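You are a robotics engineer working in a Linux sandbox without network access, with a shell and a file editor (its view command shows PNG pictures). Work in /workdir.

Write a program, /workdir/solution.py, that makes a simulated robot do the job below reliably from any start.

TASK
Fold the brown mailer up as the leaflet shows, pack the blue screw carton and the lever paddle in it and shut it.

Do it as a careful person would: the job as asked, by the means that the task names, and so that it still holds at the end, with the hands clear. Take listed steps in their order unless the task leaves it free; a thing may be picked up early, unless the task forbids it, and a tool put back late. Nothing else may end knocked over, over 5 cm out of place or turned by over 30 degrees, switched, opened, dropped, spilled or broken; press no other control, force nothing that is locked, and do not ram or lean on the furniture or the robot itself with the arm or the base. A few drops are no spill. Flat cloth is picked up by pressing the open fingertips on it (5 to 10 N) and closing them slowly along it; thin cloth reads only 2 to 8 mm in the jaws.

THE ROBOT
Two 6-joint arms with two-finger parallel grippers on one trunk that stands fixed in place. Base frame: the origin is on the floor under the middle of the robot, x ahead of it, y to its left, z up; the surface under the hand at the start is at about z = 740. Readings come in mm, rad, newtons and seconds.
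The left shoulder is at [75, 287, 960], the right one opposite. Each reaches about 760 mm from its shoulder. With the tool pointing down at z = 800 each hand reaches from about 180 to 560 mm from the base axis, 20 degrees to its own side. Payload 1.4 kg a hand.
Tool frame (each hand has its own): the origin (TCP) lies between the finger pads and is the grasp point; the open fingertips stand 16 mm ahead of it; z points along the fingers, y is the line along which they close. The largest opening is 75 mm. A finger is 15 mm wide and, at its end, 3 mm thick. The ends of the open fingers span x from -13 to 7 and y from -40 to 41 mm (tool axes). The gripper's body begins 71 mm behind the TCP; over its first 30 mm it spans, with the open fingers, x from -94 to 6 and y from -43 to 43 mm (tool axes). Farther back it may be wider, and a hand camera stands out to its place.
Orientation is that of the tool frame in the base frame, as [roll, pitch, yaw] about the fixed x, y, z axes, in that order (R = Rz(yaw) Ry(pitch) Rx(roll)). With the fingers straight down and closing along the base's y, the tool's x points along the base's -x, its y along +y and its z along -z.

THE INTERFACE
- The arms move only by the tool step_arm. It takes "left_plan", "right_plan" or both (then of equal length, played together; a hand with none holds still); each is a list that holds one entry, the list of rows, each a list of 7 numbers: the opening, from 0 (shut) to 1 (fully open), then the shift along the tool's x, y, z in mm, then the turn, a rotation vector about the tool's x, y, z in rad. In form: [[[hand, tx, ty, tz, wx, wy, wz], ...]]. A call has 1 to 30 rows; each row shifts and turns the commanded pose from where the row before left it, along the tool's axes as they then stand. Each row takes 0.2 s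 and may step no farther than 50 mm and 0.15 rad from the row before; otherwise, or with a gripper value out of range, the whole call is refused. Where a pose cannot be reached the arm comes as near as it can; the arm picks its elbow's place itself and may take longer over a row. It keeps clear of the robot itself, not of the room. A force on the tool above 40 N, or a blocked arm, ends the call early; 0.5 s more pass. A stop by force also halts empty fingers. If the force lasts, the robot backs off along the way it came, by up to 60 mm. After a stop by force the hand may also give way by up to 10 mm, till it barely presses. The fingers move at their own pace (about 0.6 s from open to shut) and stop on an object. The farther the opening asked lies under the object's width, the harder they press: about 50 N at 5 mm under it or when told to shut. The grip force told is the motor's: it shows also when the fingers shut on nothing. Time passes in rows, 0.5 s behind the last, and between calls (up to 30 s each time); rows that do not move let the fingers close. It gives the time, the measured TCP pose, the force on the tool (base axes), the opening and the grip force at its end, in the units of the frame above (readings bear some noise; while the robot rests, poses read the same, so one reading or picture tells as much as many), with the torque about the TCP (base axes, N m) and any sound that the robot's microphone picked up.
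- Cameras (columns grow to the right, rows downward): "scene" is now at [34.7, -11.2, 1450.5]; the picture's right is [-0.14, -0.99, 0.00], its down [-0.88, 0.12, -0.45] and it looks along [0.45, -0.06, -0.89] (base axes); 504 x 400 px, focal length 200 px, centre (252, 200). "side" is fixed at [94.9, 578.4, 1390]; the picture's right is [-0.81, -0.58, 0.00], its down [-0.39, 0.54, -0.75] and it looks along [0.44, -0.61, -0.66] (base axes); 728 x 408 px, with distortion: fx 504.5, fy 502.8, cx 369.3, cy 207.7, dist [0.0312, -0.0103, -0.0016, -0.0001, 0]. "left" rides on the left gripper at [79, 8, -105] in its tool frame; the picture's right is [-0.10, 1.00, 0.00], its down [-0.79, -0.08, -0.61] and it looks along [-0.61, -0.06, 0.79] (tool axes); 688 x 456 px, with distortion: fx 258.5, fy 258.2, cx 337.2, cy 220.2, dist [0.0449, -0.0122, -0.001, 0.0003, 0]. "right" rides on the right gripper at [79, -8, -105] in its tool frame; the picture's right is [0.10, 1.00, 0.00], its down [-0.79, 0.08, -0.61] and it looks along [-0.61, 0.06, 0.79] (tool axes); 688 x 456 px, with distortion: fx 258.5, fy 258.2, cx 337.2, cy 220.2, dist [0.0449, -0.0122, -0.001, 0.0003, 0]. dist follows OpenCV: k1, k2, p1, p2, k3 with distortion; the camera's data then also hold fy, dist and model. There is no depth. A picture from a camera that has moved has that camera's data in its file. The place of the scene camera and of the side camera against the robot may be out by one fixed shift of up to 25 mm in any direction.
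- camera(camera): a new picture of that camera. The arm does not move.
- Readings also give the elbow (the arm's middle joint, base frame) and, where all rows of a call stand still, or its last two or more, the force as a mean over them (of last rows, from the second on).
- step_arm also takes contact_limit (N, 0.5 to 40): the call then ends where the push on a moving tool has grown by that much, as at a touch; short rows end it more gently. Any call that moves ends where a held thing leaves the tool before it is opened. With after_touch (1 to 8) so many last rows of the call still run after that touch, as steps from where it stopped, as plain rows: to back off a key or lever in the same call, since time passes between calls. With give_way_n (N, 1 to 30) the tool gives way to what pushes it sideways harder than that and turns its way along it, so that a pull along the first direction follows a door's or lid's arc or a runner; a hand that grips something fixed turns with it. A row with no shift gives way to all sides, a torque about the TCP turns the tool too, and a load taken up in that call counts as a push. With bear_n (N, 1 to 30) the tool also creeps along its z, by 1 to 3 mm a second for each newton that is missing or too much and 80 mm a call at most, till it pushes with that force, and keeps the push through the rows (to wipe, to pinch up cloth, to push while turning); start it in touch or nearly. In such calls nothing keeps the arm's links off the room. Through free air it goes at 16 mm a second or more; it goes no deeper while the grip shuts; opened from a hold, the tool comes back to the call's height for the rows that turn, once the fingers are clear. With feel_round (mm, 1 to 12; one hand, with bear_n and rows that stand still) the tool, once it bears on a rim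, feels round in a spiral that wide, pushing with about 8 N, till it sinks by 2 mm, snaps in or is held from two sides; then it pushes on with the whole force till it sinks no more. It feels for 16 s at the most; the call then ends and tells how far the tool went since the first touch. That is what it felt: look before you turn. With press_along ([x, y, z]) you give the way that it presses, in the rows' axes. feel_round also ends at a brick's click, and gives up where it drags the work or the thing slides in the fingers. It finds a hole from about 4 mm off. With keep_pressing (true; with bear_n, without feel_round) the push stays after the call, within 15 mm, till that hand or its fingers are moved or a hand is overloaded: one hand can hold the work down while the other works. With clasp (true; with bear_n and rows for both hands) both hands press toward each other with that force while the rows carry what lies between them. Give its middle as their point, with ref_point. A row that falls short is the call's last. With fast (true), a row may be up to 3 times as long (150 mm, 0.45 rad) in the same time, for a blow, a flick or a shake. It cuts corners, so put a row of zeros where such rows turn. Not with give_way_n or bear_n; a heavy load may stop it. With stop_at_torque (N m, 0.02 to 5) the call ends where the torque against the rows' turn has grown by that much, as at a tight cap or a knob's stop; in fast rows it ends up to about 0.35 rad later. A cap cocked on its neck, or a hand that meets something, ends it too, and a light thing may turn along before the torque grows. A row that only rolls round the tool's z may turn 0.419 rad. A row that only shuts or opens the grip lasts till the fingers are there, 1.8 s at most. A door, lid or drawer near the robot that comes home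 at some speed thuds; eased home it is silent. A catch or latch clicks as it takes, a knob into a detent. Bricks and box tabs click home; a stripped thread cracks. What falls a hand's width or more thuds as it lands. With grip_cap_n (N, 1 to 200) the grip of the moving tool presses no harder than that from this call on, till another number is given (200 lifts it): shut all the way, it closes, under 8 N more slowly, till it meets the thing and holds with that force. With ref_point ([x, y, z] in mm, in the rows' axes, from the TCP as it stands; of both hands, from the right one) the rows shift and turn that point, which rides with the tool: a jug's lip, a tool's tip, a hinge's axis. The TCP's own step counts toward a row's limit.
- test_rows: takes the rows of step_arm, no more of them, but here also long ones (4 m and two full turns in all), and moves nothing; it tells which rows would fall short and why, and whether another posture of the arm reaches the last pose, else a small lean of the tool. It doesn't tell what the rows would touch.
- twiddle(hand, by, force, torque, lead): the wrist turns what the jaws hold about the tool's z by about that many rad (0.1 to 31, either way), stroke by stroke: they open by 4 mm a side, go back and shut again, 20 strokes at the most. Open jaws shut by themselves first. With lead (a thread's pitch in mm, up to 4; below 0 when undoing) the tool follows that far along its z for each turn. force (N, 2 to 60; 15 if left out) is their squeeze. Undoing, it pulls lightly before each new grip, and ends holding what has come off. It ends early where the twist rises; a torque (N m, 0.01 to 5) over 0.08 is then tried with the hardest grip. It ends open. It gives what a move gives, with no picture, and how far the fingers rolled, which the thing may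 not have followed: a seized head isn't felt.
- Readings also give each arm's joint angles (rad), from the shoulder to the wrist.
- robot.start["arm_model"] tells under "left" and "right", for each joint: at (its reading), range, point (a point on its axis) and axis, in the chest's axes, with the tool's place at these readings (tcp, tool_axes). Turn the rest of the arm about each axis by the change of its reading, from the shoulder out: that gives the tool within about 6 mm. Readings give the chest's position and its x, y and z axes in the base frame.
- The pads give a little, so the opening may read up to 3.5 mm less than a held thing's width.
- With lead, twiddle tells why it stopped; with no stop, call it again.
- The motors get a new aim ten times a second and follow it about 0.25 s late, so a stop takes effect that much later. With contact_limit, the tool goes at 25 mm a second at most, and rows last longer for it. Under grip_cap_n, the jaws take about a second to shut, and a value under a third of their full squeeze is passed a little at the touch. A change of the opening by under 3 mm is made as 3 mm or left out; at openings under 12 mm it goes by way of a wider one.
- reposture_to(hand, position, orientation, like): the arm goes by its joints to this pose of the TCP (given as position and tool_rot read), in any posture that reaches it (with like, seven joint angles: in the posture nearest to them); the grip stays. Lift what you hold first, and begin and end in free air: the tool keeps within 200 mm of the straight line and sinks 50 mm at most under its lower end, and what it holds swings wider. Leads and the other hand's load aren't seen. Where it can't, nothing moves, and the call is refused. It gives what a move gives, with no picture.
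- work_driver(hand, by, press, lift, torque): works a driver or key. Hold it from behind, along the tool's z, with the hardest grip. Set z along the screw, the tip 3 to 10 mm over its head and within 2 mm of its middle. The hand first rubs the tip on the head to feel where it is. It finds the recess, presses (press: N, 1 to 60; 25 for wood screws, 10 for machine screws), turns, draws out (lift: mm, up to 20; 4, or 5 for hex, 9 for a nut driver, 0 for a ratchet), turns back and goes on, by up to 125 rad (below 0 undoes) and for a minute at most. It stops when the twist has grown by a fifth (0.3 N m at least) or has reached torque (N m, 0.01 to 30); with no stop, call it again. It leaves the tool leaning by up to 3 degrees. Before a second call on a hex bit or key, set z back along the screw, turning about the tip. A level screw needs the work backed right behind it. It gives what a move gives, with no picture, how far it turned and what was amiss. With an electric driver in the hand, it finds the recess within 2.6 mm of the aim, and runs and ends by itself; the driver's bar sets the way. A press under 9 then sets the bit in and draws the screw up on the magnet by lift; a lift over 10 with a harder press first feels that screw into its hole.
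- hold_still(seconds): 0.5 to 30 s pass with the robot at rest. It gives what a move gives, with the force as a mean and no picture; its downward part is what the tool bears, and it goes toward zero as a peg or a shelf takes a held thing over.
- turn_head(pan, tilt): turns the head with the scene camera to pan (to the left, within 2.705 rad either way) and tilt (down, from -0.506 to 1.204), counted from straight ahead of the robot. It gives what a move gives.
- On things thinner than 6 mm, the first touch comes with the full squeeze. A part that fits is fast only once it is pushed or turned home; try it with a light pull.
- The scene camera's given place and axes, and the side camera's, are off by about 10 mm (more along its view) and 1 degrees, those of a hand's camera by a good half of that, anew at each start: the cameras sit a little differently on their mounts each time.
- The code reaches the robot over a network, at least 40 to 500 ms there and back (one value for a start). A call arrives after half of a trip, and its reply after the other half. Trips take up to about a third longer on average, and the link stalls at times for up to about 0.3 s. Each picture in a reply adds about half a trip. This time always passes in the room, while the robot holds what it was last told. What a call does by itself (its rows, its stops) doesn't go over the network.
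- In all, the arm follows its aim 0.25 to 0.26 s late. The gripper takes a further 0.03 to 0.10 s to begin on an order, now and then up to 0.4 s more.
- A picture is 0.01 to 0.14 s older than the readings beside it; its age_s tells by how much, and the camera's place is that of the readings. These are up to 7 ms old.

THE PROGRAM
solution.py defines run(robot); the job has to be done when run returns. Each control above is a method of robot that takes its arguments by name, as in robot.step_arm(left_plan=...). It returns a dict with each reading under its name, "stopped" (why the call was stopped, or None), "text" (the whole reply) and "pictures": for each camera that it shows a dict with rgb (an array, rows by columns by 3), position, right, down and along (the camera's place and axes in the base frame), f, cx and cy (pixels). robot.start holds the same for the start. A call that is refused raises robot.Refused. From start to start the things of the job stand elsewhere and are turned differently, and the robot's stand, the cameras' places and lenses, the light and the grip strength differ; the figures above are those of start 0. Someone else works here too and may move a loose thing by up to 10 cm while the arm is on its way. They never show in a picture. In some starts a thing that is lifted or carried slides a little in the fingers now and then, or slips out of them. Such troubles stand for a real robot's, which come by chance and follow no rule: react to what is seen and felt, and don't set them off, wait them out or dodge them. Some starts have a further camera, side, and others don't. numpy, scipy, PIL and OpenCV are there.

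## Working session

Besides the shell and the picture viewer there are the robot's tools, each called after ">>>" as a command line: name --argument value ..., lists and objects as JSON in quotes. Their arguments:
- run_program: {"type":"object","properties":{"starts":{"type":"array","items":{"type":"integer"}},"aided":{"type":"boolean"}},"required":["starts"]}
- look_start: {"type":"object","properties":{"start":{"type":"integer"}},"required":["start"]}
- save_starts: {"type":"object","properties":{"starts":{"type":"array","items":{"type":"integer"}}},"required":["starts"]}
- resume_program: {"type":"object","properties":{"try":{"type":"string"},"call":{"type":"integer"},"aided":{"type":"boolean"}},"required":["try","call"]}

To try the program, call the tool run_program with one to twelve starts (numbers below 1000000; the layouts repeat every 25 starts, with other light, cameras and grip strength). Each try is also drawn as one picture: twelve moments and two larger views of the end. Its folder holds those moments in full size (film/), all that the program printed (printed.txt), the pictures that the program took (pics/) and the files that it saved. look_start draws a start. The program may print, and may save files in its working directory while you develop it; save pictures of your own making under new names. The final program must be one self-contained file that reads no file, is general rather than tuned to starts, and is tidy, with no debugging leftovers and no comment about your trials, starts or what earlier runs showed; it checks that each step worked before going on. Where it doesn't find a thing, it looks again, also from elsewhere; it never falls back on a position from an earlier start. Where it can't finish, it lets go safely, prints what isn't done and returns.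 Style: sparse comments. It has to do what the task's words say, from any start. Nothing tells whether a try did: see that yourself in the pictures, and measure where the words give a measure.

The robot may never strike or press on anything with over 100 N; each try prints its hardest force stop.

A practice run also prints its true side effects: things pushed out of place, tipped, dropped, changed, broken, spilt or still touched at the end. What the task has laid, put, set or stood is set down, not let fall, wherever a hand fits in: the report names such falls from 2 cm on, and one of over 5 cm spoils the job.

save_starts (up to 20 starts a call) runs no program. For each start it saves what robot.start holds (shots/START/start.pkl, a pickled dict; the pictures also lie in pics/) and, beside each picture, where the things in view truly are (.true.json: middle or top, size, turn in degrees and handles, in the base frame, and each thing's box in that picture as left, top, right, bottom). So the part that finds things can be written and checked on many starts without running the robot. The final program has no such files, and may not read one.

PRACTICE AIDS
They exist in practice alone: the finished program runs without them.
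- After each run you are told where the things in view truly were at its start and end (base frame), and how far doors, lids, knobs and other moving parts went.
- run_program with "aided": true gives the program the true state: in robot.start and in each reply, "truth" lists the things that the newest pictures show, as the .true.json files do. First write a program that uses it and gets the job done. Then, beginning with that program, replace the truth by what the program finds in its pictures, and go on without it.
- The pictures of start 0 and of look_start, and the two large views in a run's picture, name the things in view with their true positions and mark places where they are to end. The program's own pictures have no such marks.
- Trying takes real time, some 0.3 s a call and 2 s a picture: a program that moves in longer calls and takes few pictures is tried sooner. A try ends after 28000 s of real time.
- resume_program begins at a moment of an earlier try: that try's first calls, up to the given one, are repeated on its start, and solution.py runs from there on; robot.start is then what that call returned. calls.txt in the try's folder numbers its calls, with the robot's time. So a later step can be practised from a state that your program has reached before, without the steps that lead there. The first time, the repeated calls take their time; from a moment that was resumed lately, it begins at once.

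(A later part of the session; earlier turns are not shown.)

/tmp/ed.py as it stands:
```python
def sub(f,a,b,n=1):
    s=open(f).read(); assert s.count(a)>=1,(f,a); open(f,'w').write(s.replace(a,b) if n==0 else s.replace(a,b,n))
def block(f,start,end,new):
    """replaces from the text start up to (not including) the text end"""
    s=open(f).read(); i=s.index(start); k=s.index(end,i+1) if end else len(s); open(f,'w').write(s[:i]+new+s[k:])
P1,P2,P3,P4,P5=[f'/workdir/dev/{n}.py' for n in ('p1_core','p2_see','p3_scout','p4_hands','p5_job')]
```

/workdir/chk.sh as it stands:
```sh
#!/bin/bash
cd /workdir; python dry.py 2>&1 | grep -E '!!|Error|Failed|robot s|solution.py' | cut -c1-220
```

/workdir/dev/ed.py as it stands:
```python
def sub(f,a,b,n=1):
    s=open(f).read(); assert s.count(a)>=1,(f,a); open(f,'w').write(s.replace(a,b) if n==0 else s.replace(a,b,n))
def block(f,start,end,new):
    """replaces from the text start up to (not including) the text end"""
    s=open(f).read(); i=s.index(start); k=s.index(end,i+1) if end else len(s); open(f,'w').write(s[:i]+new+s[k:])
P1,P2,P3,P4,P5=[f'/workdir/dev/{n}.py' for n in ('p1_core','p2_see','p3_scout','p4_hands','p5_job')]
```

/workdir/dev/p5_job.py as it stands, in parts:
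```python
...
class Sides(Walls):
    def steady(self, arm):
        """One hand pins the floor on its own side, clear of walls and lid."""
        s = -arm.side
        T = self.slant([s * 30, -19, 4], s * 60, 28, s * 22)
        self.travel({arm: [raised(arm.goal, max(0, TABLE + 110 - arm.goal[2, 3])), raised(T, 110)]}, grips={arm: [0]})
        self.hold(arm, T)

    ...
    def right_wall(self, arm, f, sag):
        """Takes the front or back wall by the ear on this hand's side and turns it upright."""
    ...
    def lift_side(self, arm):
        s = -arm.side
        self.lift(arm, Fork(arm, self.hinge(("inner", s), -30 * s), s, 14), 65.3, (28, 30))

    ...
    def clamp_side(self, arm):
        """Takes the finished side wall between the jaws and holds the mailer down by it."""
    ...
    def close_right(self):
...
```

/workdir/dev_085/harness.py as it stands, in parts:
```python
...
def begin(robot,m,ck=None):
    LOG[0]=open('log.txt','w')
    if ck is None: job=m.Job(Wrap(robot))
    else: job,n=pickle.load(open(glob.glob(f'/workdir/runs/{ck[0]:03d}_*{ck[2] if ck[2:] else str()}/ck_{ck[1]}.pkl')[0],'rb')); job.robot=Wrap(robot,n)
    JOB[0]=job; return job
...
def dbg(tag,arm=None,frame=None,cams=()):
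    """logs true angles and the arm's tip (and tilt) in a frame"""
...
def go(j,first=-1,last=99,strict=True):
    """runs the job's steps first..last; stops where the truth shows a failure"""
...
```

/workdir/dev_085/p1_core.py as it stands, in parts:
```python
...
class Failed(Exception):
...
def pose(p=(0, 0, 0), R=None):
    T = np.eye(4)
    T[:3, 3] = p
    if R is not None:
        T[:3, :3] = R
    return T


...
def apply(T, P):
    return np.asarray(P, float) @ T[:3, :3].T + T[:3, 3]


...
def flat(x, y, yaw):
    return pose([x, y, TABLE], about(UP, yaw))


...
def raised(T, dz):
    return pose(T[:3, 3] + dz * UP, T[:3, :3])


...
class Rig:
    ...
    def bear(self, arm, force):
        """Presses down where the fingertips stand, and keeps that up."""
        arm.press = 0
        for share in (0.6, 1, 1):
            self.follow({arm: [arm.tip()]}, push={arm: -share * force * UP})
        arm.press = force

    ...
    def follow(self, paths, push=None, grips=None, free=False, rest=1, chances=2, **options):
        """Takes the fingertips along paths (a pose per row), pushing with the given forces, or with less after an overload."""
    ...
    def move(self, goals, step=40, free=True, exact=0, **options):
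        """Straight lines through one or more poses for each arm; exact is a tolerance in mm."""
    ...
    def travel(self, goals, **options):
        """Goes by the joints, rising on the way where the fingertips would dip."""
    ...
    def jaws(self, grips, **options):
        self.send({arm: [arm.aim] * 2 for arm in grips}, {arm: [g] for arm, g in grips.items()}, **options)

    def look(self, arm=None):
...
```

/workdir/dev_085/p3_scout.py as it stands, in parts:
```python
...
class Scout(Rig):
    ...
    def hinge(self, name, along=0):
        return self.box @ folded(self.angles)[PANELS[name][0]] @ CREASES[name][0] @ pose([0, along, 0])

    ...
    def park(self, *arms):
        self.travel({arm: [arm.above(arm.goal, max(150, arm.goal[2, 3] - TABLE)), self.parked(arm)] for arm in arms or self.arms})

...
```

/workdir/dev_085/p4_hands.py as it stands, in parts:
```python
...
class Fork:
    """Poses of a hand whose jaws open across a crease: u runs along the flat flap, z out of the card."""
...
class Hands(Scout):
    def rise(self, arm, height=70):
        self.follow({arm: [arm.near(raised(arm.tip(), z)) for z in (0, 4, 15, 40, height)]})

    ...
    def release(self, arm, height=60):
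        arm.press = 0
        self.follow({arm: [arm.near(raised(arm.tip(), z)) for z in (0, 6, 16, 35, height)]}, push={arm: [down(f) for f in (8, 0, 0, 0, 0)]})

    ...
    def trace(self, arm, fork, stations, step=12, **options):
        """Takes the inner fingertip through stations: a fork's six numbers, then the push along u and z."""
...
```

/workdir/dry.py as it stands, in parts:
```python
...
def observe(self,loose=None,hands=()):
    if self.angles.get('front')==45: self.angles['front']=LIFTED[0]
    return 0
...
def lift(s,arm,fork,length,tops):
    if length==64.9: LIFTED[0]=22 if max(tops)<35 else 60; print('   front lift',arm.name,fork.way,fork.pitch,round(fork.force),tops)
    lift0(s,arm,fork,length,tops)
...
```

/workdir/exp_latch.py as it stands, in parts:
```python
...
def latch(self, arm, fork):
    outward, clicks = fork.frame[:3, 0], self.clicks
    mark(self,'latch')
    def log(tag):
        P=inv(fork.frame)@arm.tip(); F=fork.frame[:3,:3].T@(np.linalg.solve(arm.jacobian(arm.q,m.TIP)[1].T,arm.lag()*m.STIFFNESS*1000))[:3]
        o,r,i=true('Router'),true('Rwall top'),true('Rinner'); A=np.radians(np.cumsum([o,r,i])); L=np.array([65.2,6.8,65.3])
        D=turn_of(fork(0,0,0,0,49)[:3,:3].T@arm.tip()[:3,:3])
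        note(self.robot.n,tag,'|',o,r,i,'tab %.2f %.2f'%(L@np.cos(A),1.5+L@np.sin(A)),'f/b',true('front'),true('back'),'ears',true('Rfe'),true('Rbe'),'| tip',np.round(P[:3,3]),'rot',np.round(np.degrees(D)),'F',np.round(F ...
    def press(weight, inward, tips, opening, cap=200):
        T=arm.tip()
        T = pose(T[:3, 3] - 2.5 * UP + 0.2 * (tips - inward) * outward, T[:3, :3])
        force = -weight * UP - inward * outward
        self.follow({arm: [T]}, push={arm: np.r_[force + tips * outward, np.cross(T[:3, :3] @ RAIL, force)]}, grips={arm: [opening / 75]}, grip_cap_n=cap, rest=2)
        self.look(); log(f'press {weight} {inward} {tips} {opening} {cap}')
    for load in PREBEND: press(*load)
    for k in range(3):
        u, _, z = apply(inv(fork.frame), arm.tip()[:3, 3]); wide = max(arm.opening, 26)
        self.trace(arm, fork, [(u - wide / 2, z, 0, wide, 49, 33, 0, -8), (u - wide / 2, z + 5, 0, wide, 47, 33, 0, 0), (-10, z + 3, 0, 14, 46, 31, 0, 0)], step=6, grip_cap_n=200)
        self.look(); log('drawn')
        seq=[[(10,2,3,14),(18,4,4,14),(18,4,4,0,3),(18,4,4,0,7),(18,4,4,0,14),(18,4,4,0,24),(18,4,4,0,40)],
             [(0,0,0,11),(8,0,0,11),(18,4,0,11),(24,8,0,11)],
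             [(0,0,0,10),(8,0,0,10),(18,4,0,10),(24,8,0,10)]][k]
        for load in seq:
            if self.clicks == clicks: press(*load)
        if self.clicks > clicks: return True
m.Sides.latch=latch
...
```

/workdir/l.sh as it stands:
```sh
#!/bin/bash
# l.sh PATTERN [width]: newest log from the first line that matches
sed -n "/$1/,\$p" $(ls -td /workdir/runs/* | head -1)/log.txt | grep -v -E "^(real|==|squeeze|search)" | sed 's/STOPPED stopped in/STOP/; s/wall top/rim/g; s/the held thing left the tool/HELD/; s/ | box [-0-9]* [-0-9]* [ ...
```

```bash
cd /workdir; ./l.sh " in " 200
```

```text
#294 in | Rinner=110 Rrim=14 | tip -23 36 25 F -6 6 -10 o66 g1
296 press 12 0 0 66 200 | 90.1 13.7 110.5 tab -55.68 36.51 f/b 91.5 91.6 ears 89.7 89.7 | tip [-22.  36.  24.] rot [-3. -0. -1.] F [ -3.   3. -20.] o 65.5 g 0.1
298 press 20 4 0 66 200 | 90.2 14.6 109.5 tab -55.91 36.48 f/b 91.5 91.6 ears 89.7 89.7 | tip [-25.  34.  23.] rot [-4. -0. -2.] F [-13.  12. -28.] o 65.8 g 1.4
300 press 23 11 0 66 200 | 90.4 65.5 62.3 tab -57.98 29.09 f/b 87.1 91.5 ears 90.1 90.6 | tip [-33.  34.  21.] rot [-4. -0. -3.] F [-15.   7. -27.] o 66.3 g 4.5
302 press 23 11 0 66 200 | 90.3 67.2 60.7 tab -57.94 28.92 f/b 87.1 91.4 ears 89.9 89.8 | tip [-33.  33.  19.] rot [-3. -0. -5.] F [-19.   9. -30.] o 66.6 g 6.1
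304 press 23 11 4 50 200 | 90.1 69.2 75.8 tab -43.84 15.55 f/b 87.1 91.3 ears 89.7 89.7 | tip [-23.  34.  16.] rot [-0. -0. -7.] F [-15.   8. -29.] o 50.2 g 6.0
306 drawn | 90.2 62.4 114.3 tab -9.80 4.62 f/b 87.1 91.3 ears 89.7 89.7 | tip [-6. 33. 21.] rot [-1.  3. -0.] F [ 9. -9.  7.] o 11.7 g 0.6
308 press 10 2 3 14 200 | 90.0 65.5 112.3 tab -8.69 4.27 f/b 87.1 91.3 ears 89.6 89.6 | tip [-3. 29. 17.] rot [-1.  3. -1.] F [  0.   4. -18.] o 12.9 g 0.0
310 press 18 4 4 14 200 | 89.8 69.7 108.1 tab -8.88 3.84 f/b 87.1 91.3 ears 89.5 89.5 | tip [-3. 28. 17.] rot [-1.  3. -0.] F [  0.   3. -26.] o 12.8 g 0.0
312 press 18 4 4 0 3 | 89.9 69.3 109.6 tab -7.61 3.83 f/b 87.1 91.3 ears 89.6 89.6 | tip [-3. 28. 16.] rot [-1.  3. -1.] F [  1.   2. -27.] o 9.9 g 18.8
314 press 18 4 4 0 7 | 89.9 70.1 110.0 tab -6.28 3.73 f/b 87.1 91.3 ears 89.5 89.6 | tip [-2. 27. 16.] rot [-1.  3. -1.] F [  1.   1. -27.] o 9.4 g 4.9
316 press 18 4 4 0 14 | 89.9 70.2 109.9 tab -6.28 3.71 f/b 87.1 91.3 ears 89.5 89.6 | tip [-1. 27. 15.] rot [-1.  3. -1.] F [  1.   0. -27.] o 9.2 g 14.7
318 press 18 4 4 0 24 | 89.9 70.3 109.8 tab -6.28 3.70 f/b 87.1 91.3 ears 89.5 89.6 | tip [-2. 27. 15.] rot [-1.  3. -1.] F [  2.   0. -27.] o 9.0 g 25.0
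320 press 18 4 4 0 40 | 89.9 70.4 109.8 tab -6.17 3.69 f/b 87.1 91.3 ears 89.5 89.5 | tip [-2. 27. 15.] rot [-1.  3. -1.] F [  2.   0. -27.] o 8.8 g 51.9
322 drawn | 90.1 67.1 109.6 tab -10.03 4.14 f/b 87.1 91.3 ears 89.6 89.6 | tip [-8. 31. 19.] rot [-1.  3. -1.] F [-7.  9. -3.] o 12.2 g 1.6
324 press 0 0 0 11 200 | 89.9 64.3 109.9 tab -12.72 4.71 f/b 87.1 91.3 ears 89.5 89.6 | tip [-8. 33. 20.] rot [-1.  3.  0.] F [-6.  8. -8.] o 14.3 g 0.2
326 press 8 0 0 11 200 | 89.9 69.4 106.9 tab -10.57 3.95 f/b 87.1 91.3 ears 89.5 89.5 | tip [-8. 33. 18.] rot [-1.  3. -0.] F [ -4.   6. -14.] o 12.8 g 15.0
328 press 18 4 0 11 200 | 89.9 69.3 107.3 tab -10.23 3.94 f/b 87.1 91.3 ears 89.6 89.6 | tip [-8. 32. 16.] rot [-1.  3. -0.] F [-14.  11. -26.] o 11.7 g 11.2
330 press 24 8 0 11 200 | 90.0 69.3 107.3 tab -10.23 3.92 f/b 87.1 91.3 ears 89.6 89.6 | tip [-7. 30. 12.] rot [-1.  4. -1.] F [-18.  11. -30.] o 11.7 g 10.9
332 drawn | 89.7 68.0 106.9 tab -12.10 4.27 f/b 87.1 91.3 ears 89.5 89.5 | tip [-7. 34. 19.] rot [-1.  2.  1.] F [ 6. -7.  9.] o 13.8 g 0.5
334 press 0 0 0 10 200 | 90.0 68.2 111.8 tab -6.31 3.93 f/b 87.1 91.3 ears 89.6 89.6 | tip [-6. 35. 19.] rot [-1.  2.  1.] F [ 0.  1. -8.] o 9.5 g 13.9
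336 press 8 0 0 10 200 | 89.9 69.6 110.5 tab -6.26 3.78 f/b 87.1 91.3 ears 89.5 89.5 | tip [-5. 35. 19.] rot [-1.  2.  0.] F [ -1.   2. -16.] o 8.8 g 44.8
338 press 18 4 0 10 200 | 90.0 69.9 110.2 tab -6.27 3.74 f/b 87.1 91.3 ears 89.5 89.5 | tip [-7. 34. 18.] rot [-2.  2. -0.] F [-13.  11. -26.] o 8.7 g 44.5
340 press 24 8 0 10 200 | 89.9 70.3 109.8 tab -6.28 3.70 f/b 87.1 91.3 ears 89.5 89.5 | tip [-6. 31. 13.] rot [-1.  2. -1.] F [-18.  10. -30.] o 8.7 g 43.9
#343 obs err [1.6 1.1] -0.4 moved [-1.6  0.6] 0.3 share 50  | front=87 Rinner=75 Router=85 Rrim=48
```

```bash
cd /workdir; python - <<'E'
s=open('exp_latch.py').read()
i=s.index("        self.look(); log('drawn')"); k=s.index("        for load in seq:")
s=s[:i]+'''        self.look(); log('drawn')
        if k==0:
            h=self.left; h.press=0
            self.follow({h:[h.tip()]*4},grips={h:[0,0,0,0.25]},rest=3); self.look(); log('holder open')
        self.jaws({arm: 0}, grip_cap_n=200); self.look(); log('shut')
        seq=[(3,0,0,0,2),(8,0,0,0,2),(14,2,2,0,2),(20,4,3,0,2),(26,6,3,0,2)]
'''+s[k:]
open('solution.py','w').write(s)
E
```

```text
(no output)
```

>>> resume_program --try "086_start17" --call 248 --aided true

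```text
start 17: the program ran to its end; ended at 571 s after 69 calls; force stops 0; side effects: none; picture: runs/089_start17/film.png
truly, at the start (base frame, mm): brown mailer middle [357.0, -41.0, 741.0], turned -51.0 degrees; blue screw carton middle [348.0, 232.0, 750.0], turned 166.0 degrees; brown mailer inside top [360.0, -39.0, 743.0], turned -51.0 degrees; lever paddle middle [270.0, -320.0, 748.0], turned 40.0 degrees; brown mailer right front ear middle [361.0, -186.0, 741.0], turned to -0.0 degrees (shut 90.0, open 0.0); brown mailer right outer wall middle [436.0, -139.0, 741.0], turned to -0.0 degrees (shut 90.0, open 0.0); brown mailer front wall middle [288.0, -97.0, 741.0], turned to 0.0 degrees (shut 90.0, open 0.0); brown mailer right wall top middle [459.0, -167.0, 741.0], turned to 0.0 degrees (shut 90.0, open 0.0); brown mailer right inner wall middle [481.0, -194.0, 741.0], turned to 0.0 degrees (shut 90.0, open 0.0); brown mailer right back ear middle [497.0, -75.0, 741.0], turned to 0.0 degrees (shut 90.0, open 0.0); brown mailer back wall middle [426.0, 15.0, 741.0], turned to -0.0 degrees (shut 90.0, open 0.0); brown mailer left front ear middle [216.0, -7.0, 741.0], turned to -0.0 degrees (shut 90.0, open 0.0); brown mailer left outer wall middle [277.0, 57.0, 741.0], turned to -0.0 degrees (shut 90.0, open 0.0); brown mailer right lid wing middle [561.0, -12.0, 741.0], turned to 0.0 degrees (shut 90.0, open 0.0); brown mailer left wall top middle [254.0, 85.0, 741.0], turned to 0.0 degrees (shut 90.0, open 0.0); brown mailer left back ear middle [352.0, 103.0, 741.0], turned to 0.0 degrees (shut 90.0, open 0.0)
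truly, at the end (base frame, mm): brown mailer middle [385.0, -13.0, 741.0], turned -83.0 degrees; blue screw carton middle [389.0, 455.0, 750.0], turned 179.0 degrees; brown mailer inside top [389.0, -12.0, 743.0], turned -83.0 degrees; lever paddle middle [270.0, -320.0, 748.0], turned 40.0 degrees; brown mailer left back ear middle [405.0, 88.0, 772.0], turned to 71.0 degrees (shut 90.0, open 0.0); brown mailer left outer wall middle [370.0, 112.0, 742.0], turned to 0.0 degrees (shut 90.0, open 0.0); brown mailer left front ear middle [342.0, 75.0, 773.0], turned to 83.4 degrees (shut 90.0, open 0.0); brown mailer right lid wing middle [471.0, -109.0, 858.0], turned to -0.3 degrees (shut 90.0, open 0.0); brown mailer right wall top middle [396.0, -102.0, 807.0], turned to 79.9 degrees (shut 90.0, open 0.0); brown mailer left wall top middle [366.0, 148.0, 742.0], turned to 0.3 degrees (shut 90.0, open 0.0); brown mailer left lid wing middle [446.0, 101.0, 858.0], turned to -0.8 degrees (shut 90.0, open 0.0); brown mailer lid middle [458.0, -4.0, 858.0], turned to -20.2 degrees (shut 90.0, open 0.0); brown mailer right inner wall middle [395.0, -99.0, 776.0], turned to 99.3 degrees (shut 90.0, open 0.0); brown mailer right back ear middle [427.0, -99.0, 772.0], turned to 89.5 degrees (shut 90.0, open 0.0); brown mailer right outer wall middle [396.0, -106.0, 774.0], turned to 89.7 degrees (shut 90.0, open 0.0); brown mailer back wall middle [441.0, -6.0, 774.0], turned to 90.9 degrees (shut 90.0, open 0.0)
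truly, parts that move: brown mailer right front ear turns from 90 (shut) to 0 (open) degrees: -0 at the start, -0 to 90.8 on the way, 89.5 at the end; brown mailer right outer wall turns from 90 (shut) to 0 (open) degrees: -0 at the start, -0.1 to 90.4 on the way, 89.7 at the end; brown mailer front wall turns from 90 (shut) to 0 (open) degrees: 0 at the start, 0 to 92.4 on the way, 91.5 at the end; brown mailer right wall top turns from 90 (shut) to 0 (open) degrees: 0 at the start, -0.2 to 80.3 on the way, 79.9 at the end; brown mailer right inner wall turns from 90 (shut) to 0 (open) degrees: 0 at the start, 0 to 112.2 on the way, 99.3 at the end; brown mailer right back ear turns from 90 (shut) to 0 (open) degrees: 0 at the start, 0 to 90.4 on the way, 89.5 at the end; brown mailer back wall turns from 90 (shut) to 0 (open) degrees: -0 at the start, -0 to 92.4 on the way, 90.9 at the end; brown mailer left front ear turns from 90 (shut) to 0 (open) degrees: -0 at the start, -0 to 83.7 on the way, 83.4 at the end
```

```bash
cd /workdir; ./l.sh " in " 200
```

```text
#292 in | Rinner=111 Rrim=13 | tip -23 38 26 F -7 7 -8 o66 g1
294 press 12 0 0 66 200 | 90.2 13.4 111.2 tab -55.45 36.04 f/b 91.5 91.6 ears 89.7 89.7 | tip [-22.  38.  26.] rot [-3. -1. -1.] F [ -4.   5. -20.] o 65.6 g 0.2
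296 press 20 4 0 66 200 | 90.3 13.9 110.7 tab -55.57 35.93 f/b 91.5 91.6 ears 89.8 89.8 | tip [-25.  35.  24.] rot [-3. -1. -2.] F [-12.  12. -27.] o 65.8 g 1.9
298 press 23 11 0 66 200 | 90.4 65.3 62.0 tab -58.32 29.56 f/b 91.5 91.5 ears 90.1 90.4 | tip [-32.  36.  22.] rot [-4. -1. -3.] F [-15.   8. -27.] o 66.3 g 4.2
300 press 23 11 0 66 200 | 90.3 67.1 60.6 tab -58.08 29.11 f/b 91.5 91.4 ears 89.9 89.9 | tip [-33.  36.  21.] rot [-3. -1. -4.] F [-22.  12. -30.] o 66.6 g 5.8
302 press 23 11 4 50 200 | 90.2 68.2 74.9 tab -45.57 16.85 f/b 91.5 91.3 ears 89.7 89.7 | tip [-24.  36.  18.] rot [-1. -1. -6.] F [-18.  10. -30.] o 50.7 g 5.3
304 drawn | 90.1 62.2 112.1 tab -12.51 4.87 f/b 91.5 91.3 ears 89.7 89.7 | tip [-7. 33. 23.] rot [-1.  2. -0.] F [ 8. -8.  8.] o 13.9 g 1.6
306 holder open | 89.9 62.1 112.2 tab -12.49 4.93 f/b 91.5 91.2 ears 89.5 89.5 | tip [-6. 33. 23.] rot [-1.  2. -0.] F [ 7. -7.  8.] o 13.9 g 0.5
308 shut | 90.0 68.6 111.5 tab -6.22 3.88 f/b 91.5 90.9 ears 89.6 89.6 | tip [-6. 33. 23.] rot [-1.  2. -0.] F [ 7. -7.  8.] o 8.3 g 46.8
310 press 3 0 0 0 2 | 90.0 68.5 111.5 tab -6.33 3.89 f/b 91.5 90.9 ears 89.6 89.6 | tip [-5. 32. 21.] rot [-1.  2. -0.] F [  1.   2. -11.] o 9.2 g 5.7
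312 press 8 0 0 0 2 | 90.0 68.5 111.5 tab -6.33 3.89 f/b 91.5 90.9 ears 89.6 89.6 | tip [-6. 31. 19.] rot [-2.  2. -1.] F [ -1.   3. -13.] o 9.4 g 5.0
  [ 313 heard : click, click ]
314 press 14 2 2 0 2 | 89.7 80.3 100.1 tab -6.24 2.58 f/b 91.5 90.9 ears 89.5 89.5 | tip [-6. 32. 18.] rot [-2.  1. -0.] F [  0.   2. -21.] o 9.4 g 5.4
#317 obs err [-0.6  1.7] -0.0 moved [ 5.5 -0.8] 3.8 share 51  | Lbe=71 Rinner=99 Rrim=80
```

```bash
cd /workdir/dev
python - <<'E'
from ed import *
block(P5,"    def lift_side(self, arm):","    def clamp_side",'''    def lift_side(self, arm):
        """Bends the side flap's end up, so that a finger gets under it."""
        s = -arm.side
        for _ in range(3):
            if self.angles.get(("inner", s), 0) > 11:
                return
            self.lift(arm, Fork(arm, self.hinge(("inner", s), -30 * s), s, 14), 65.3, (28, 30))
            self.slack.add(("inner", s))
            self.angles["inner", s] = 12
            self.observe({("inner", s): 12})

    def roll_side(self, arm):
        """Stands the outer wall up and turns the inner wall over it into the mailer."""
        s = -arm.side
        fork = Fork(arm, self.hinge(("outer", s)), s)
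        start = fork(*ROLL[0][:6])
        self.travel({arm: raised(start, 85)}, grips={arm: [0]})
        self.move({arm: start}, step=15, free=False)
        half_rolled = {("outer", s): 60, ("rim", s): 45, ("inner", s): 70}
        self.angles.update(half_rolled)
        self.slack |= set(half_rolled)
        self.trace(arm, fork, ROLL[:9])
        dbg('over', arm, fork.frame)
        self.trace(arm, fork, ROLL[8:], rest=2)
        dbg('in', arm, fork.frame, (arm.name,))
        for load in RIM_LOADS:
            self.press_rim(arm, fork, *load)
        return fork

    def press_rim(self, arm, fork, weight, inward, tips, opening, cap=200):
        """Bears on the side wall's rim with the rail behind the fingers, while the fingertips push outward."""
        T, outward = arm.tip(), fork.frame[:3, 0]
        T = pose(T[:3, 3] - 2.5 * UP + 0.2 * (tips - inward) * outward, T[:3, :3])
        force = -weight * UP - inward * outward
        self.follow({arm: [T]}, push={arm: np.r_[force + tips * outward, np.cross(T[:3, :3] @ RAIL, force)]},
                    grips={arm: [opening / 75]}, grip_cap_n=cap, rest=2)
        dbg(f'press {weight} {inward} {tips} {opening} {cap}', arm, fork.frame)

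    def latch(self, arm, fork):
        """The jaws draw the tabs over their slots and slacken, and the rim is pressed down until the tabs click."""
        s, clicks = -arm.side, self.clicks
        for _ in range(5):
            u, _, z = apply(inv(fork.frame), arm.tip()[:3, 3])
            wide = max(arm.opening, 26)
            self.trace(arm, fork, [(u - wide / 2, z, 0, wide, 49, 33, 0, -8), (u - wide / 2, z + 5, 0, wide, 47, 33, 0, 0),
                                   (-10, z + 3, 0, 14, 46, 31, 0, 0)], step=6, grip_cap_n=200)
            self.jaws({arm: 0})
            dbg('shut', arm, fork.frame)
            for load in LATCH_LOADS:
                if self.clicks == clicks:
                    self.press_rim(arm, fork, *load, 0, 2)
            if self.clicks > clicks:
                self.press_rim(arm, fork, *LATCH_LOADS[-1], 0, 2)
                fixed = {"back": 90, "front": 89, ("back ear", s): 90, ("front ear", s): 90, ("outer", s): 89.6, ("rim", s): 86, ("inner", s): 93}
                self.angles.update(fixed)
                self.slack -= set(fixed)
                return
        raise Failed("the tabs do not click home")

''')
block(P5,"    def close_right(self):","\n\n# How far",'''    def close_right(self):
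        arm, holder = self.right, self.left
        fresh = ("outer", 1) not in self.angles
        if fresh:
            self.steady(holder)
            self.lift_side(arm)
            self.release(holder, 110)
        self.right_wall(holder, 1, np.clip(90 - self.angles["back"], 4, 40))
        self.jaws({holder: 0}, grip_cap_n=30)
        self.bear(holder, 16)
        self.angles["back"] = 90
        self.observe({"back": 8})
        if fresh:
            self.right_wall(arm, -1, 6)
            self.let_go(arm)
            self.observe()
        fork = self.roll_side(arm)
        self.unhand(holder, 0.25)  # a back wall that leans in keeps the rim up
        self.latch(arm, fork)
        self.let_go(arm, 0.55, 90)
        self.rise(holder, 90)
        self.observe()
        return True

    def close_left(self):
        arm, holder = self.left, self.right
        self.clamp_side(holder)
        self.observe()
        self.lift_side(arm)
        self.latch(arm, self.roll_side(arm))
        self.let_go(arm, 0.55, 90)
        self.let_go(holder, 0.55, 90)
        self.park()
        self.observe({"lid": 10, "tuck": 10})
        return True
''')
block(P5,"PREBEND = ","\n\n# ----",'''# Loads on the rim: down, inward, outward at the fingertips, and the jaws' width.
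RIM_LOADS = [(12, 0, 0, 66), (20, 4, 0, 66), (23, 11, 0, 66), (23, 11, 0, 66), (20, 5, 4, 50)]
LATCH_LOADS = [(8, 0, 0), (16, 2, 2), (23, 5, 3)]
''')
block(P4,"    def let_go","    def lift(",'''    def unhand(self, arm, opening):
        """Stops pressing and opens the jaws."""
        arm.press = 0
        T = arm.tip()
        self.follow({arm: [T] * 4 + [raised(T, 1)] * 2}, grips={arm: [arm.grip] * 3 + [opening]})

    def let_go(self, arm, opening=0.35, height=70):
        self.unhand(arm, opening)
        self.rise(arm, height)

''')
E
cat > /workdir/solution.py <<'E'
import sys; sys.path.insert(0,'/workdir/dev')
from harness import *
m=load(); globals().update({k:v for k,v in m.__dict__.items() if k[0]!='_'})
@guard
def run(robot):
    j=begin(robot,m,(86,248,17)); go(j,10)
E
cd ..; sed -n 1,200p dry.py | head -80
```

```text
"""offline reach / clearance check of the whole job on the saved layouts"""
import sys,pickle,traceback; sys.path.insert(0,'/workdir/dev')
import numpy as np, harness, coll, glob, json
m=harness.load(); harness.DRY[0]=True
def truth(k):
    T={}
    for f in glob.glob(f'/workdir/shots/{k}/pics/*.true.json'):
        d=json.load(open(f)); d=d if isinstance(d,list) else d.get('things',d)
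        for t in d: T[t['name']]=t
    return T
EDGES={}
class Dry:
    Refused=Exception
    def __getattr__(s,k): return lambda **kw:{}
GOAL={}; ROWS=[0]; SEEN=set()
def send(self,aims,grips=None,**o):
    worst=[]; hits=[(99,)]
    for i in range(max(map(len,aims.values()))):
        for arm,q in aims.items():
            arm.aim=q[min(i,len(q)-1)]
            if grips and arm in grips: arm.grip=grips[arm][min(i,len(grips[arm])-1)]; arm.opening=75*arm.grip
        L,R=self.arms; worst.append(coll.clear(L,L.aim,L.grip,R,R.aim,R.grip))
        if FREE[0] and self.box is not None and self.slack:
            for arm in aims: hits.append(coll.to_box(m,arm,arm.aim,arm.grip,self.box,self.angles,rmin=0))
    w=np.min(worst,0); ROWS[0]+=len(worst)+4
    where=' '.join(f'{f.name}:{f.lineno}' for f in traceback.extract_stack() if ('p3' in f.filename or 'p4' in f.filename or 'p5' in f.filename) and f.name!='ensure')
    if w.min()<LIMIT and where not in SEEN: SEEN.add(where); print('  !! clearance arms/platform',w,where)
    h=min(hits,key=lambda h:h[0])
    if h[0]<BOXLIM and where+'b' not in SEEN: SEEN.add(where+'b'); print('  !! mailer',h,where)
    for arm,q in aims.items(): arm.q=arm.solve(GOAL.get(arm,arm.goal),q[-1])[0]-arm.cal[6:12]/1000
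LIMIT=0; FREE=[False]; BOXLIM=6
f0=m.Rig.follow
def follow(self,paths,*a,**k): GOAL.update({x:p[-1] for x,p in paths.items()}); FREE[0]=k.get('free') and '-b' in sys.argv; f0(self,paths,*a,**k); FREE[0]=False
m.Rig.follow=follow; m.Rig.send=send; m.Rig.take=lambda s,r:r; m.Rig.look=lambda s,a=None:None
def observe(self,loose=None,hands=()):
    if self.angles.get('front')==45: self.angles['front']=LIFTED[0]
    return 0
m.Scout.observe=observe; m.Scout.scene=lambda s:None
PLACE={}
m.Scout.find_item=lambda s,item:(s.park(),s.places.update(PLACE),PLACE[item.name])[2]
m.search_item=lambda p,item,x,y:PLACE[item.name]
pick0,put0=m.Packer.pick,m.Packer.put
def pick(s,item,*a):
    r=pick0(s,item,*a); s.g=r[1]; return r
def put(s,arm,item,T,over):
    put0(s,arm,item,T,over); P=T@m.inv(s.g); print('   put',item.name,PLACE[item.name][:2,3],'->',P[:2,3]) if VERB else 0; PLACE[item.name]=m.flat(*P[:2,3],m.yaw_of(P))
m.Packer.pick,m.Packer.put=pick,put
LIFTED=[60]; lift0=m.Hands.lift
def lift(s,arm,fork,length,tops):
    if length==64.9: LIFTED[0]=22 if max(tops)<35 else 60; print('   front lift',arm.name,fork.way,fork.pitch,round(fork.force),tops)
    lift0(s,arm,fork,length,tops)
m.Hands.lift=lift
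FILL=[0]
def filled(s): return 1000*sum(m.gap(P,s.box)[0]<70 for P in PLACE.values())
m.Packer.filled=filled
m.Sides.latch=lambda s,*a:True
def recover(s): raise SystemError
m.Job.recover=recover
VERB=True
if not VERB or '-q' in sys.argv: m.note=lambda *a:a[0]=='shove' and harness.note('  ',*a); VERB=False
for k in [int(a) for a in sys.argv[1:] if a.isdigit()] or range(25):
    S=pickle.load(open(f'/workdir/shots/{k}/start.pkl','rb')); T=truth(k); r=Dry(); r.start=S; j=m.Job(r); ROWS[0]=0; SEEN.clear(); GOAL.clear()
    for arm in j.arms: arm.q=np.array(S[arm.name+'_joint angles'])[m.JOINTS]; arm.aim=arm.q.copy(); arm.goal=arm.tip()
    b=T['brown mailer']; j.box=m.flat(*b['centre'][:2],b['yaw'])
    p=m.Picture(S['pictures']['scene']); p.place=m.flat(*b['centre'][:2],b['yaw'])@m.inv(m.fit_mailer([p],j.box,{}, {},20,[0],(40,25,15,8,4)).box)@p.place; j.edge=m.table_edge(p)
    for item,n in ((m.CARTON,'blue screw carton'),(m.PADDLE,'lever paddle')): PLACE[item.name]=m.flat(*T[n]['centre'][:2],T[n]['yaw'])
    print('layout',k,'edge',j.edge,b['centre'][:2],m.wrap(b['yaw']+90))
    what='survey'; m.STATIONS=[] if '-s' in sys.argv else m.STATIONS
    try:
        j.park()
        for arm in j.arms:
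            for dx,dy,*st in m.STATIONS: j.travel({arm:j.viewpoint(arm,m.apply(j.box,[0,50,0])+[dx,arm.side*dy,0],*st)})
            j.park(arm)
        for what,step,*a in __import__('itertools').islice(j.steps(),8 if '-s' in sys.argv else 99):
            for n in range(4):
                if step(*a): break
            else: print('  !! never done',what)
    except Exception as e:
        print('  !! Failed',what,repr(e),' '.join(f'{f.name}:{f.lineno}' for f in traceback.extract_tb(e.__traceback__)[1:]))
    if VERB: print('  robot s',ROWS[0]*.2)
```

>>> resume_program --try "086_start17" --call 248 --aided true

```text
start 17: the program ran to its end; ended at 834 s after 223 calls; force stops 0; side effects: none; picture: runs/090_start17/film.png
truly, at the start (base frame, mm): brown mailer middle [357.0, -41.0, 741.0], turned -51.0 degrees; blue screw carton middle [348.0, 232.0, 750.0], turned 166.0 degrees; brown mailer inside top [360.0, -39.0, 743.0], turned -51.0 degrees; lever paddle middle [270.0, -320.0, 748.0], turned 40.0 degrees; brown mailer right front ear middle [361.0, -186.0, 741.0], turned to -0.0 degrees (shut 90.0, open 0.0); brown mailer right outer wall middle [436.0, -139.0, 741.0], turned to -0.0 degrees (shut 90.0, open 0.0); brown mailer front wall middle [288.0, -97.0, 741.0], turned to 0.0 degrees (shut 90.0, open 0.0); brown mailer right wall top middle [459.0, -167.0, 741.0], turned to 0.0 degrees (shut 90.0, open 0.0); brown mailer right inner wall middle [481.0, -194.0, 741.0], turned to 0.0 degrees (shut 90.0, open 0.0); brown mailer right back ear middle [497.0, -75.0, 741.0], turned to 0.0 degrees (shut 90.0, open 0.0); brown mailer back wall middle [426.0, 15.0, 741.0], turned to -0.0 degrees (shut 90.0, open 0.0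); brown mailer left front ear middle [216.0, -7.0, 741.0], turned to -0.0 degrees (shut 90.0, open 0.0); brown mailer left outer wall middle [277.0, 57.0, 741.0], turned to -0.0 degrees (shut 90.0, open 0.0); brown mailer right lid wing middle [561.0, -12.0, 741.0], turned to 0.0 degrees (shut 90.0, open 0.0); brown mailer left wall top middle [254.0, 85.0, 741.0], turned to 0.0 degrees (shut 90.0, open 0.0); brown mailer left back ear middle [352.0, 103.0, 741.0], turned to 0.0 degrees (shut 90.0, open 0.0)
truly, at the end (base frame, mm): brown mailer middle [400.0, -18.0, 741.0], turned -80.0 degrees; blue screw carton middle [392.0, 11.0, 753.0], turned -170.0 degrees; brown mailer inside top [404.0, -18.0, 743.0], turned -80.0 degrees; lever paddle middle [396.0, -52.0, 751.0], turned 10.0 degrees; brown mailer right wall top middle [416.0, -107.0, 807.0], turned to 89.0 degrees (shut 90.0, open 0.0); brown mailer right front ear middle [385.0, -113.0, 773.0], turned to 89.5 degrees (shut 90.0, open 0.0); brown mailer left wall top middle [384.0, 70.0, 807.0], turned to 86.2 degrees (shut 90.0, open 0.0); brown mailer right outer wall middle [417.0, -110.0, 774.0], turned to 89.6 degrees (shut 90.0, open 0.0); brown mailer right inner wall middle [416.0, -103.0, 775.0], turned to 90.4 degrees (shut 90.0, open 0.0); brown mailer right lid wing middle [414.0, -94.0, 789.0], turned to 103.2 degrees (shut 90.0, open 0.0); brown mailer left outer wall middle [383.0, 74.0, 774.0], turned to 89.6 degrees (shut 90.0, open 0.0); brown mailer left front ear middle [353.0, 65.0, 773.0], turned to 89.5 degrees (shut 90.0, open 0.0); brown mailer left inner wall middle [385.0, 67.0, 775.0], turned to 93.1 degrees (shut 90.0, open 0.0); brown mailer left back ear middle [415.0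, 76.0, 773.0], turned to 89.5 degrees (shut 90.0, open 0.0); brown mailer left lid wing middle [386.0, 57.0, 789.0], turned to 103.2 degrees (shut 90.0, open 0.0); brown mailer right back ear middle [448.0, -101.0, 773.0], turned to 89.5 degrees (shut 90.0, open 0.0)
truly, parts that move: brown mailer right front ear turns from 90 (shut) to 0 (open) degrees: -0 at the start, -0 to 90.7 on the way, 89.5 at the end; brown mailer right outer wall turns from 90 (shut) to 0 (open) degrees: -0 at the start, -0.1 to 90.4 on the way, 89.6 at the end; brown mailer front wall turns from 90 (shut) to 0 (open) degrees: 0 at the start, 0 to 92.4 on the way, 89.7 at the end; brown mailer right wall top turns from 90 (shut) to 0 (open) degrees: 0 at the start, 0 to 90.5 on the way, 89 at the end; brown mailer right inner wall turns from 90 (shut) to 0 (open) degrees: 0 at the start, 0 to 110.9 on the way, 90.4 at the end; brown mailer right back ear turns from 90 (shut) to 0 (open) degrees: 0 at the start, 0 to 90.4 on the way, 89.5 at the end; brown mailer back wall turns from 90 (shut) to 0 (open) degrees: -0 at the start, -0 to 92.4 on the way, 89.3 at the end; brown mailer left front ear turns from 90 (shut) to 0 (open) degrees: -0 at the start, -0 to 90.8 on the way, 89.5 at the end
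```

```bash
cd /workdir; python b.py 1; ./l.sh " in " 150
```

```text
090_start17 [10@577 90 89 90] [11@658 86 93 90 89] [12@686] [13@719] [14@798 172 103 61 42] [15@834 84 95 103 103]
#292 in | Rinner=110 Rrim=13 | tip -23 36 26 F -7 7 -10 o66 g1
#293 press 12 0 0 66 200 |  | tip -23 35 24 F -3 4 -20 o66 g0
#294 press 20 4 0 66 200 |  | tip -25 34 24 F -12 10 -27 o66 g2
#295 press 23 11 0 66 200 | front=87 Rinner=61 Rrim=65 | tip -34 33 21 F -14 6 -27 o67 g3
#296 press 23 11 0 66 200 | Rinner=59 Rrim=67 | tip -33 32 20 F -20 10 -30 o67 g6
  [ 297 STOP row 4 (right hand): HELD; the comma forces before [-0.9, 1.1, 18.5] [-5.4, -14.9, 28.2] after [0.3, 0.9, 1.3] [-0.7, -0.2, 3.8] ]
#301 press 20 5 4 50 200 | Rinner=76 | tip -21 33 17 F -5 2 -27 o49 g3
#304 shut | box -4 -9 1 tilt 1 | back=82 Rinner=111 Rrim=69 | tip -6 29 19 F 8 -7 9 o8 g52
#305 press 8 0 0 0 2 | box -4 -9 1 tilt 1 |  | tip -6 27 16 F 1 3 -15 o9 g6
#306 press 16 2 2 0 2 | box -4 -10 1 tilt 1 | Rinner=103 Rrim=77 | tip -6 27 16 F -0 4 -24 o9 g5
  [ 307 heard : click, click ]
#307 press 23 5 3 0 2 | box -4 -10 2 tilt 1 | Rinner=100 Rrim=81 | tip -4 21 9 F 1 1 -28 o9 g6
#308 press 23 5 3 0 2 | box -4 -10 2 tilt 2 | back=88 Rinner=90 Rrim=90 | tip -4 22 9 F -2 2 -30 o9 g5
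#312 obs err [-0.9  1.2] 0.4 moved [ 4. -6.] 3.4 share 54  | Lbe=79 tuck flap=21
END 10@577 90 89 90
STEP 11
#319 obs err [-0.  2.] -0.3 moved [-1.2 -0. ] 0.4 share 52  | 
#321 obs err [0.7 1.8] -0.6 moved [ 0.7 -0.1] -0.3 share 65  | 
lift 14 25
  [ 324 left hand out of reach, approached as far as the arm can : row 1 (row 1: the arm would meet the robot's body; short by 7.0 mm and 0.017 rad) ]
  [ 327 left hand out of reach, approached as far as the arm can : row 1 (row 1: the arm would meet the robot's body; short by 9.0 mm and 0.035 rad) ]
#331 stroke | Linner=29 Lrim=4 | tip 29 -1 17 F -14 -5 -26 o68 g9
#334 stroke | Linner=42 | tip 27 -1 19 F -14 -6 -26 o66 g14
#337 obs err [0.7 1.8] -0.6 moved [-0. -0.] -0.0 share 68 Linner:12/16 | Linner=16
#340 over | Lbe=90 Lfe=90 Linner=66 Louter=90 Lrim=24 | tip -19 -29 68 F -9 -6 -4 o50 g0
#342 in | Linner=111 Louter=85 Lrim=21 | tip -15 -28 22 F -7 -4 -11 o66 g1
#343 press 12 0 0 66 200 |  | tip -15 -26 21 F -1 -4 -20 o66 g1
#344 press 20 4 0 66 200 | Linner=97 Louter=90 Lrim=28 | tip -26 -25 21 F -7 -5 -24 o66 g1
#345 press 23 11 0 66 200 | Linner=61 Lrim=90 | tip -33 -25 17 F -12 -0 -23 o67 g4
#346 press 23 11 0 66 200 | Lbe=92 Lrim=91 | tip -32 -26 16 F -16 -3 -29 o67 g5
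#347 press 20 5 4 50 200 | Lrim=95 | tip -20 -25 14 F -2 -2 -28 o50 g1
  [ 348 STOP row 10 (left hand): HELD; the comma forces before [-0.8, 1.1, 25.8] [0.5, 1.0, 19.1] after [-0.9, -0.3, 2.6] [0.0, -0.4, 2.2] ]
#353 shut | Lbe=90 Linner=111 Lrim=70 | tip -3 -32 18 F 9 4 6 o8 g52
#354 press 8 0 0 0 2 | Linner=108 Lrim=73 | tip -3 -30 16 F -0 -3 -15 o9 g6
  [ 355 heard : click, click ]
#355 press 16 2 2 0 2 | front=89 Linner=98 Lrim=82 | tip -2 -29 13 F 1 -2 -23 o9 g5
#356 press 23 5 3 0 2 | Linner=94 Lrim=86 | tip -1 -28 10 F -2 -2 -30 o9 g5
#362 obs err [0.4 1.7] 0.1 moved [1.8 0.6] -0.3 share 86 lid:-21/-20 tuck flap:24/21 | 
END 11@658 86 93 90 89
STEP 12
filled 0
filled 0
#372 picked |  | tip 2 3 7 F 2 0 -7 o45 g12
#376 set |  | tip -31 6 12 F -3 0 -6 o45 g12
#380 obs err [0.3 2. ] -0.0 moved [-0.1  0.3] -0.1 share 85  | 
filled 4240
END 12@686
STEP 13
filled 4240
filled 4240
#393 picked |  | tip 11 3 5 F 4 4 -11 o36 g19
#399 set | box -1 4 1 tilt 1 | lid=-25 | tip 33 15 8 F -1 4 -7 o36 g19
#403 obs err [0.  1.5] -0.1 moved [-0.6  6.6] 0.9 share 88  | lid=-22
filled 5604
END 13@719
STEP 14
#406 astride |  | tip -14 -2 -23 F -6 5 -9 o75 g0
#408 lid pinched | back=90 | tip -14 -0 -1 F 0 -4 13 o3 g32
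#409 swung | lid=22 | tip -71 38 99 F 5 -2 -19 o3 g32
#410 obs err [0.2 1.6] -0.6 moved [0.4 2.1] 0.5 share 83  | 
#414 arc 36 49 1.0 | lid=24 tuck flap=43 | tip 39 -2 1 F 3 -8 16 o56 g0
#415 arc 73 44 1.0 | tuck flap=78 | tip 13 -2 14 F -5 5 -9 o56 g0
#416 arc 110 42 1.0 | tuck flap=113 | tip -14 -2 11 F -5 3 -10 o56 g0
#418 left | tuck flap=61 | tip 59 -0 9 F 8 -0 2 o56 g0
#420 swung | lid=-5 | tip -71 60 101 F 2 7 -10 o3 g32
#424 obs err [-0.1  1.8] 0.3 moved [2. 2.] -0.1 share 89  | 
#430 arc 11 51 1.0 | Lwing=2 Rwing=12 | tip 50 -4 -19 F -15 4 27 o56 g0
#431 arc 46 48 1.0 | Rwing=46 | tip 33 -4 7 F -17 4 22 o56 g0
#432 arc 85 42 1.0 | Rwing=87 | tip 4 -1 14 F 8 1 -17 o56 g0
#433 arc 129 35 1.0 | Rwing=131 | tip -22 2 -1 F -2 -1 -12 o56 g0
#435 wing in | Rwing=172 | tip -24 -1 4 F -1 0 -7 o5 g21
#440 left |  | tip 62 6 1 F 5 0 -9 o30 g0
#441 obs err [0.  1.3] -0.3 moved [-1.  -1.4] -0.6 share 89  | 
#444 arc 6 51 1.0 | Lwing=14 | tip 51 3 -22 F -0 -6 15 o56 g0
#445 arc 38 48 1.0 | Lwing=46 | tip 38 2 1 F -1 -5 13 o56 g0
#446 arc 72 40 1.0 | Lwing=79 | tip 12 -3 10 F -6 5 -10 o56 g0
#447 arc 109 37 1.0 | Lwing=114 | tip -12 -3 7 F -6 3 -11 o56 g0
#449 wing in | Lwing=172 | tip -21 2 2 F -2 4 -11 o5 g22
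#451 left | Rwing=104 | tip 53 -4 2 F 18 2 -30 o30 g0
#452 obs err [0.3 0.9] 0.2 moved [2.8 4.4] 2.6 share 88  | 
#453 swung | lid=42 | tip -61 18 99 F 5 -5 -22 o5 g19
#454 obs err [ 1.1 -0.4] -0.3 moved [ 1.8 -1.4] 1.4 share 86  | 
END 14@798 172 103 61 42
STEP 15
#456 astride |  | tip 9 1 12 F -0 0 9 o60 g0
#457 ridge | tuck flap=93 | tip -23 -1 20 F -6 -1 1 o60 g1
#458 ridge | lid=46 tuck flap=115 | tip -28 1 12 F 4 -5 14 o38 g1
#461 left | Lwing=103 | tip 51 1 8 F 7 -12 -6 o23 g0
#462 holder gone |  | tip 30 -9 117 F 2 -7 -4 o38 g2
#463 entered | front=91 lid=74 tuck flap=102 | tip 30 -23 81 F -2 2 -13 o38 g0
#464 on finger [ 31. -18.  86.] [30. -9. 93.] | lid=76 tuck flap=101 | tip 31 -41 79 F -5 10 -2 o47 g0
#465 on finger [ 30. -18.  84.] [30. -9. 93.] | lid=78 | tip 30 -53 81 F 4 -9 2 o70 g0
#466 on finger [ 30. -18.  76.] [ 30. -13.  70.] | back=88 lid=86 tuck flap=93 | tip 30 -53 72 F 2 -3 -18 o70 g0
#467 press |  | tip 31 -53 71 F 1 -2 -16 o70 g0
#468 press |  | tip 33 -57 69 F 1 -2 -24 o70 g0
#471 obs err [0.1 0.8] 0.2 moved [1.7 4.8] -0.4 share 93  | 
END 15@834 84 95 103 103
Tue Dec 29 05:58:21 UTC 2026
```

```bash
cd /workdir; grep -n "Item\|CARTON\|PADDLE" dev/p2_see.py; sed -n '/^def search_item/,/^def /p' dev/p2_see.py; ls runs/090_start17/film runs/090_start17/pics | tail -30; python - <<'E'
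import sys,pickle,glob
sys.path.insert(0,'dev')
from harness import *
m=load()
for n in (376,380,399,403,410,441,454,471):
    try: K=pickle.load(open(f'runs/090_start17/obs_{n}.pkl','rb'))[1]
    except: continue
    b=K['brown mailer']; B=m.flat(*b['centre'][:2],b['yaw'])
    print(n,[(m.apply(m.inv(B),K[k]['centre']),K[k]['yaw']-b['yaw'],K[k]['size']) for k in ('lever paddle','blue screw carton')])
E
```

```text
265:Item = namedtuple("Item", "name width height outline looks hold squeeze slot")
266:CARTON = Item("screw carton", 46, 21, np.array(mirrored([(37.5, -23), (37.5, 23)])), blue_and_white, 0, 12, -30)
267:PADDLE = Item("lever paddle", 37, 17, np.array(mirrored([(7, -42), (8, -17), (18, 4), (18, 35), (12, 42)]))[:, ::-1], dark, 14, 20, 35)
def search_item(picture, item, x, y):
    """Where the item lies within these bounds, or None."""
    view = TopView(picture, TABLE + item.height / 2, x, y, 3 if x[1] - x[0] > 300 else 1.5)
    ray = view.points.mean((0, 1)) - picture.place[:3, 3]
    score, place = view.search(item.looks(view), [item.outline], 9, ray[:2] / ray[2] * item.height * 0.4)
    note('search', item.name, round(score * 100), place[:2, 3], yaw_of(place))
    return place if score > 0.55 else None


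def fingertip_pixels(pictures):
413_left.json
413_left.png
425_scene.json
425_scene.png
426_scene.json
426_scene.png
427_scene.json
427_scene.png
428_scene.json
428_scene.png
430_scene.json
430_scene.png
432_right.json
432_right.png
448_scene.json
448_scene.png
449_scene.json
449_scene.png
455_scene.json
455_scene.png
469_scene.json
469_scene.png
486_scene.json
486_scene.png
497_scene.json
497_scene.png
499_scene.json
499_scene.png
516_scene.json
516_scene.png
380 [(array([ 293.5, -144.5,    8. ]), 124.0, [85.0, 37.0, 17.0]), (array([-30. ,   1.1,  13. ]), -90.0, [75.0, 46.0, 21.0])]
403 [(array([31.8, -3.9, 11. ]), 90.0, [85.0, 37.0, 17.0]), (array([-30.1,   0.7,  13. ]), -90.0, [75.0, 46.0, 21.0])]
410 [(array([32.1, -8.6, 12. ]), 90.0, [85.0, 37.0, 17.0]), (array([-29.6,  -1.9,  13. ]), -90.0, [75.0, 46.0, 21.0])]
441 [(array([32.1, -9. , 12. ]), 90.0, [85.0, 37.0, 17.0]), (array([-29.5,  -2.4,  14. ]), -90.0, [75.0, 46.0, 21.0])]
454 [(array([32.8, -9.4, 11. ]), 90.0, [85.0, 37.0, 17.0]), (array([-29.2,  -3.5,  13. ]), -90.0, [75.0, 46.0, 21.0])]
471 [(array([32.8, -9.8, 11. ]), 90.0, [85.0, 37.0, 17.0]), (array([-29.9,  -2.8,  13. ]), -90.0, [75.0, 46.0, 21.0])]
```

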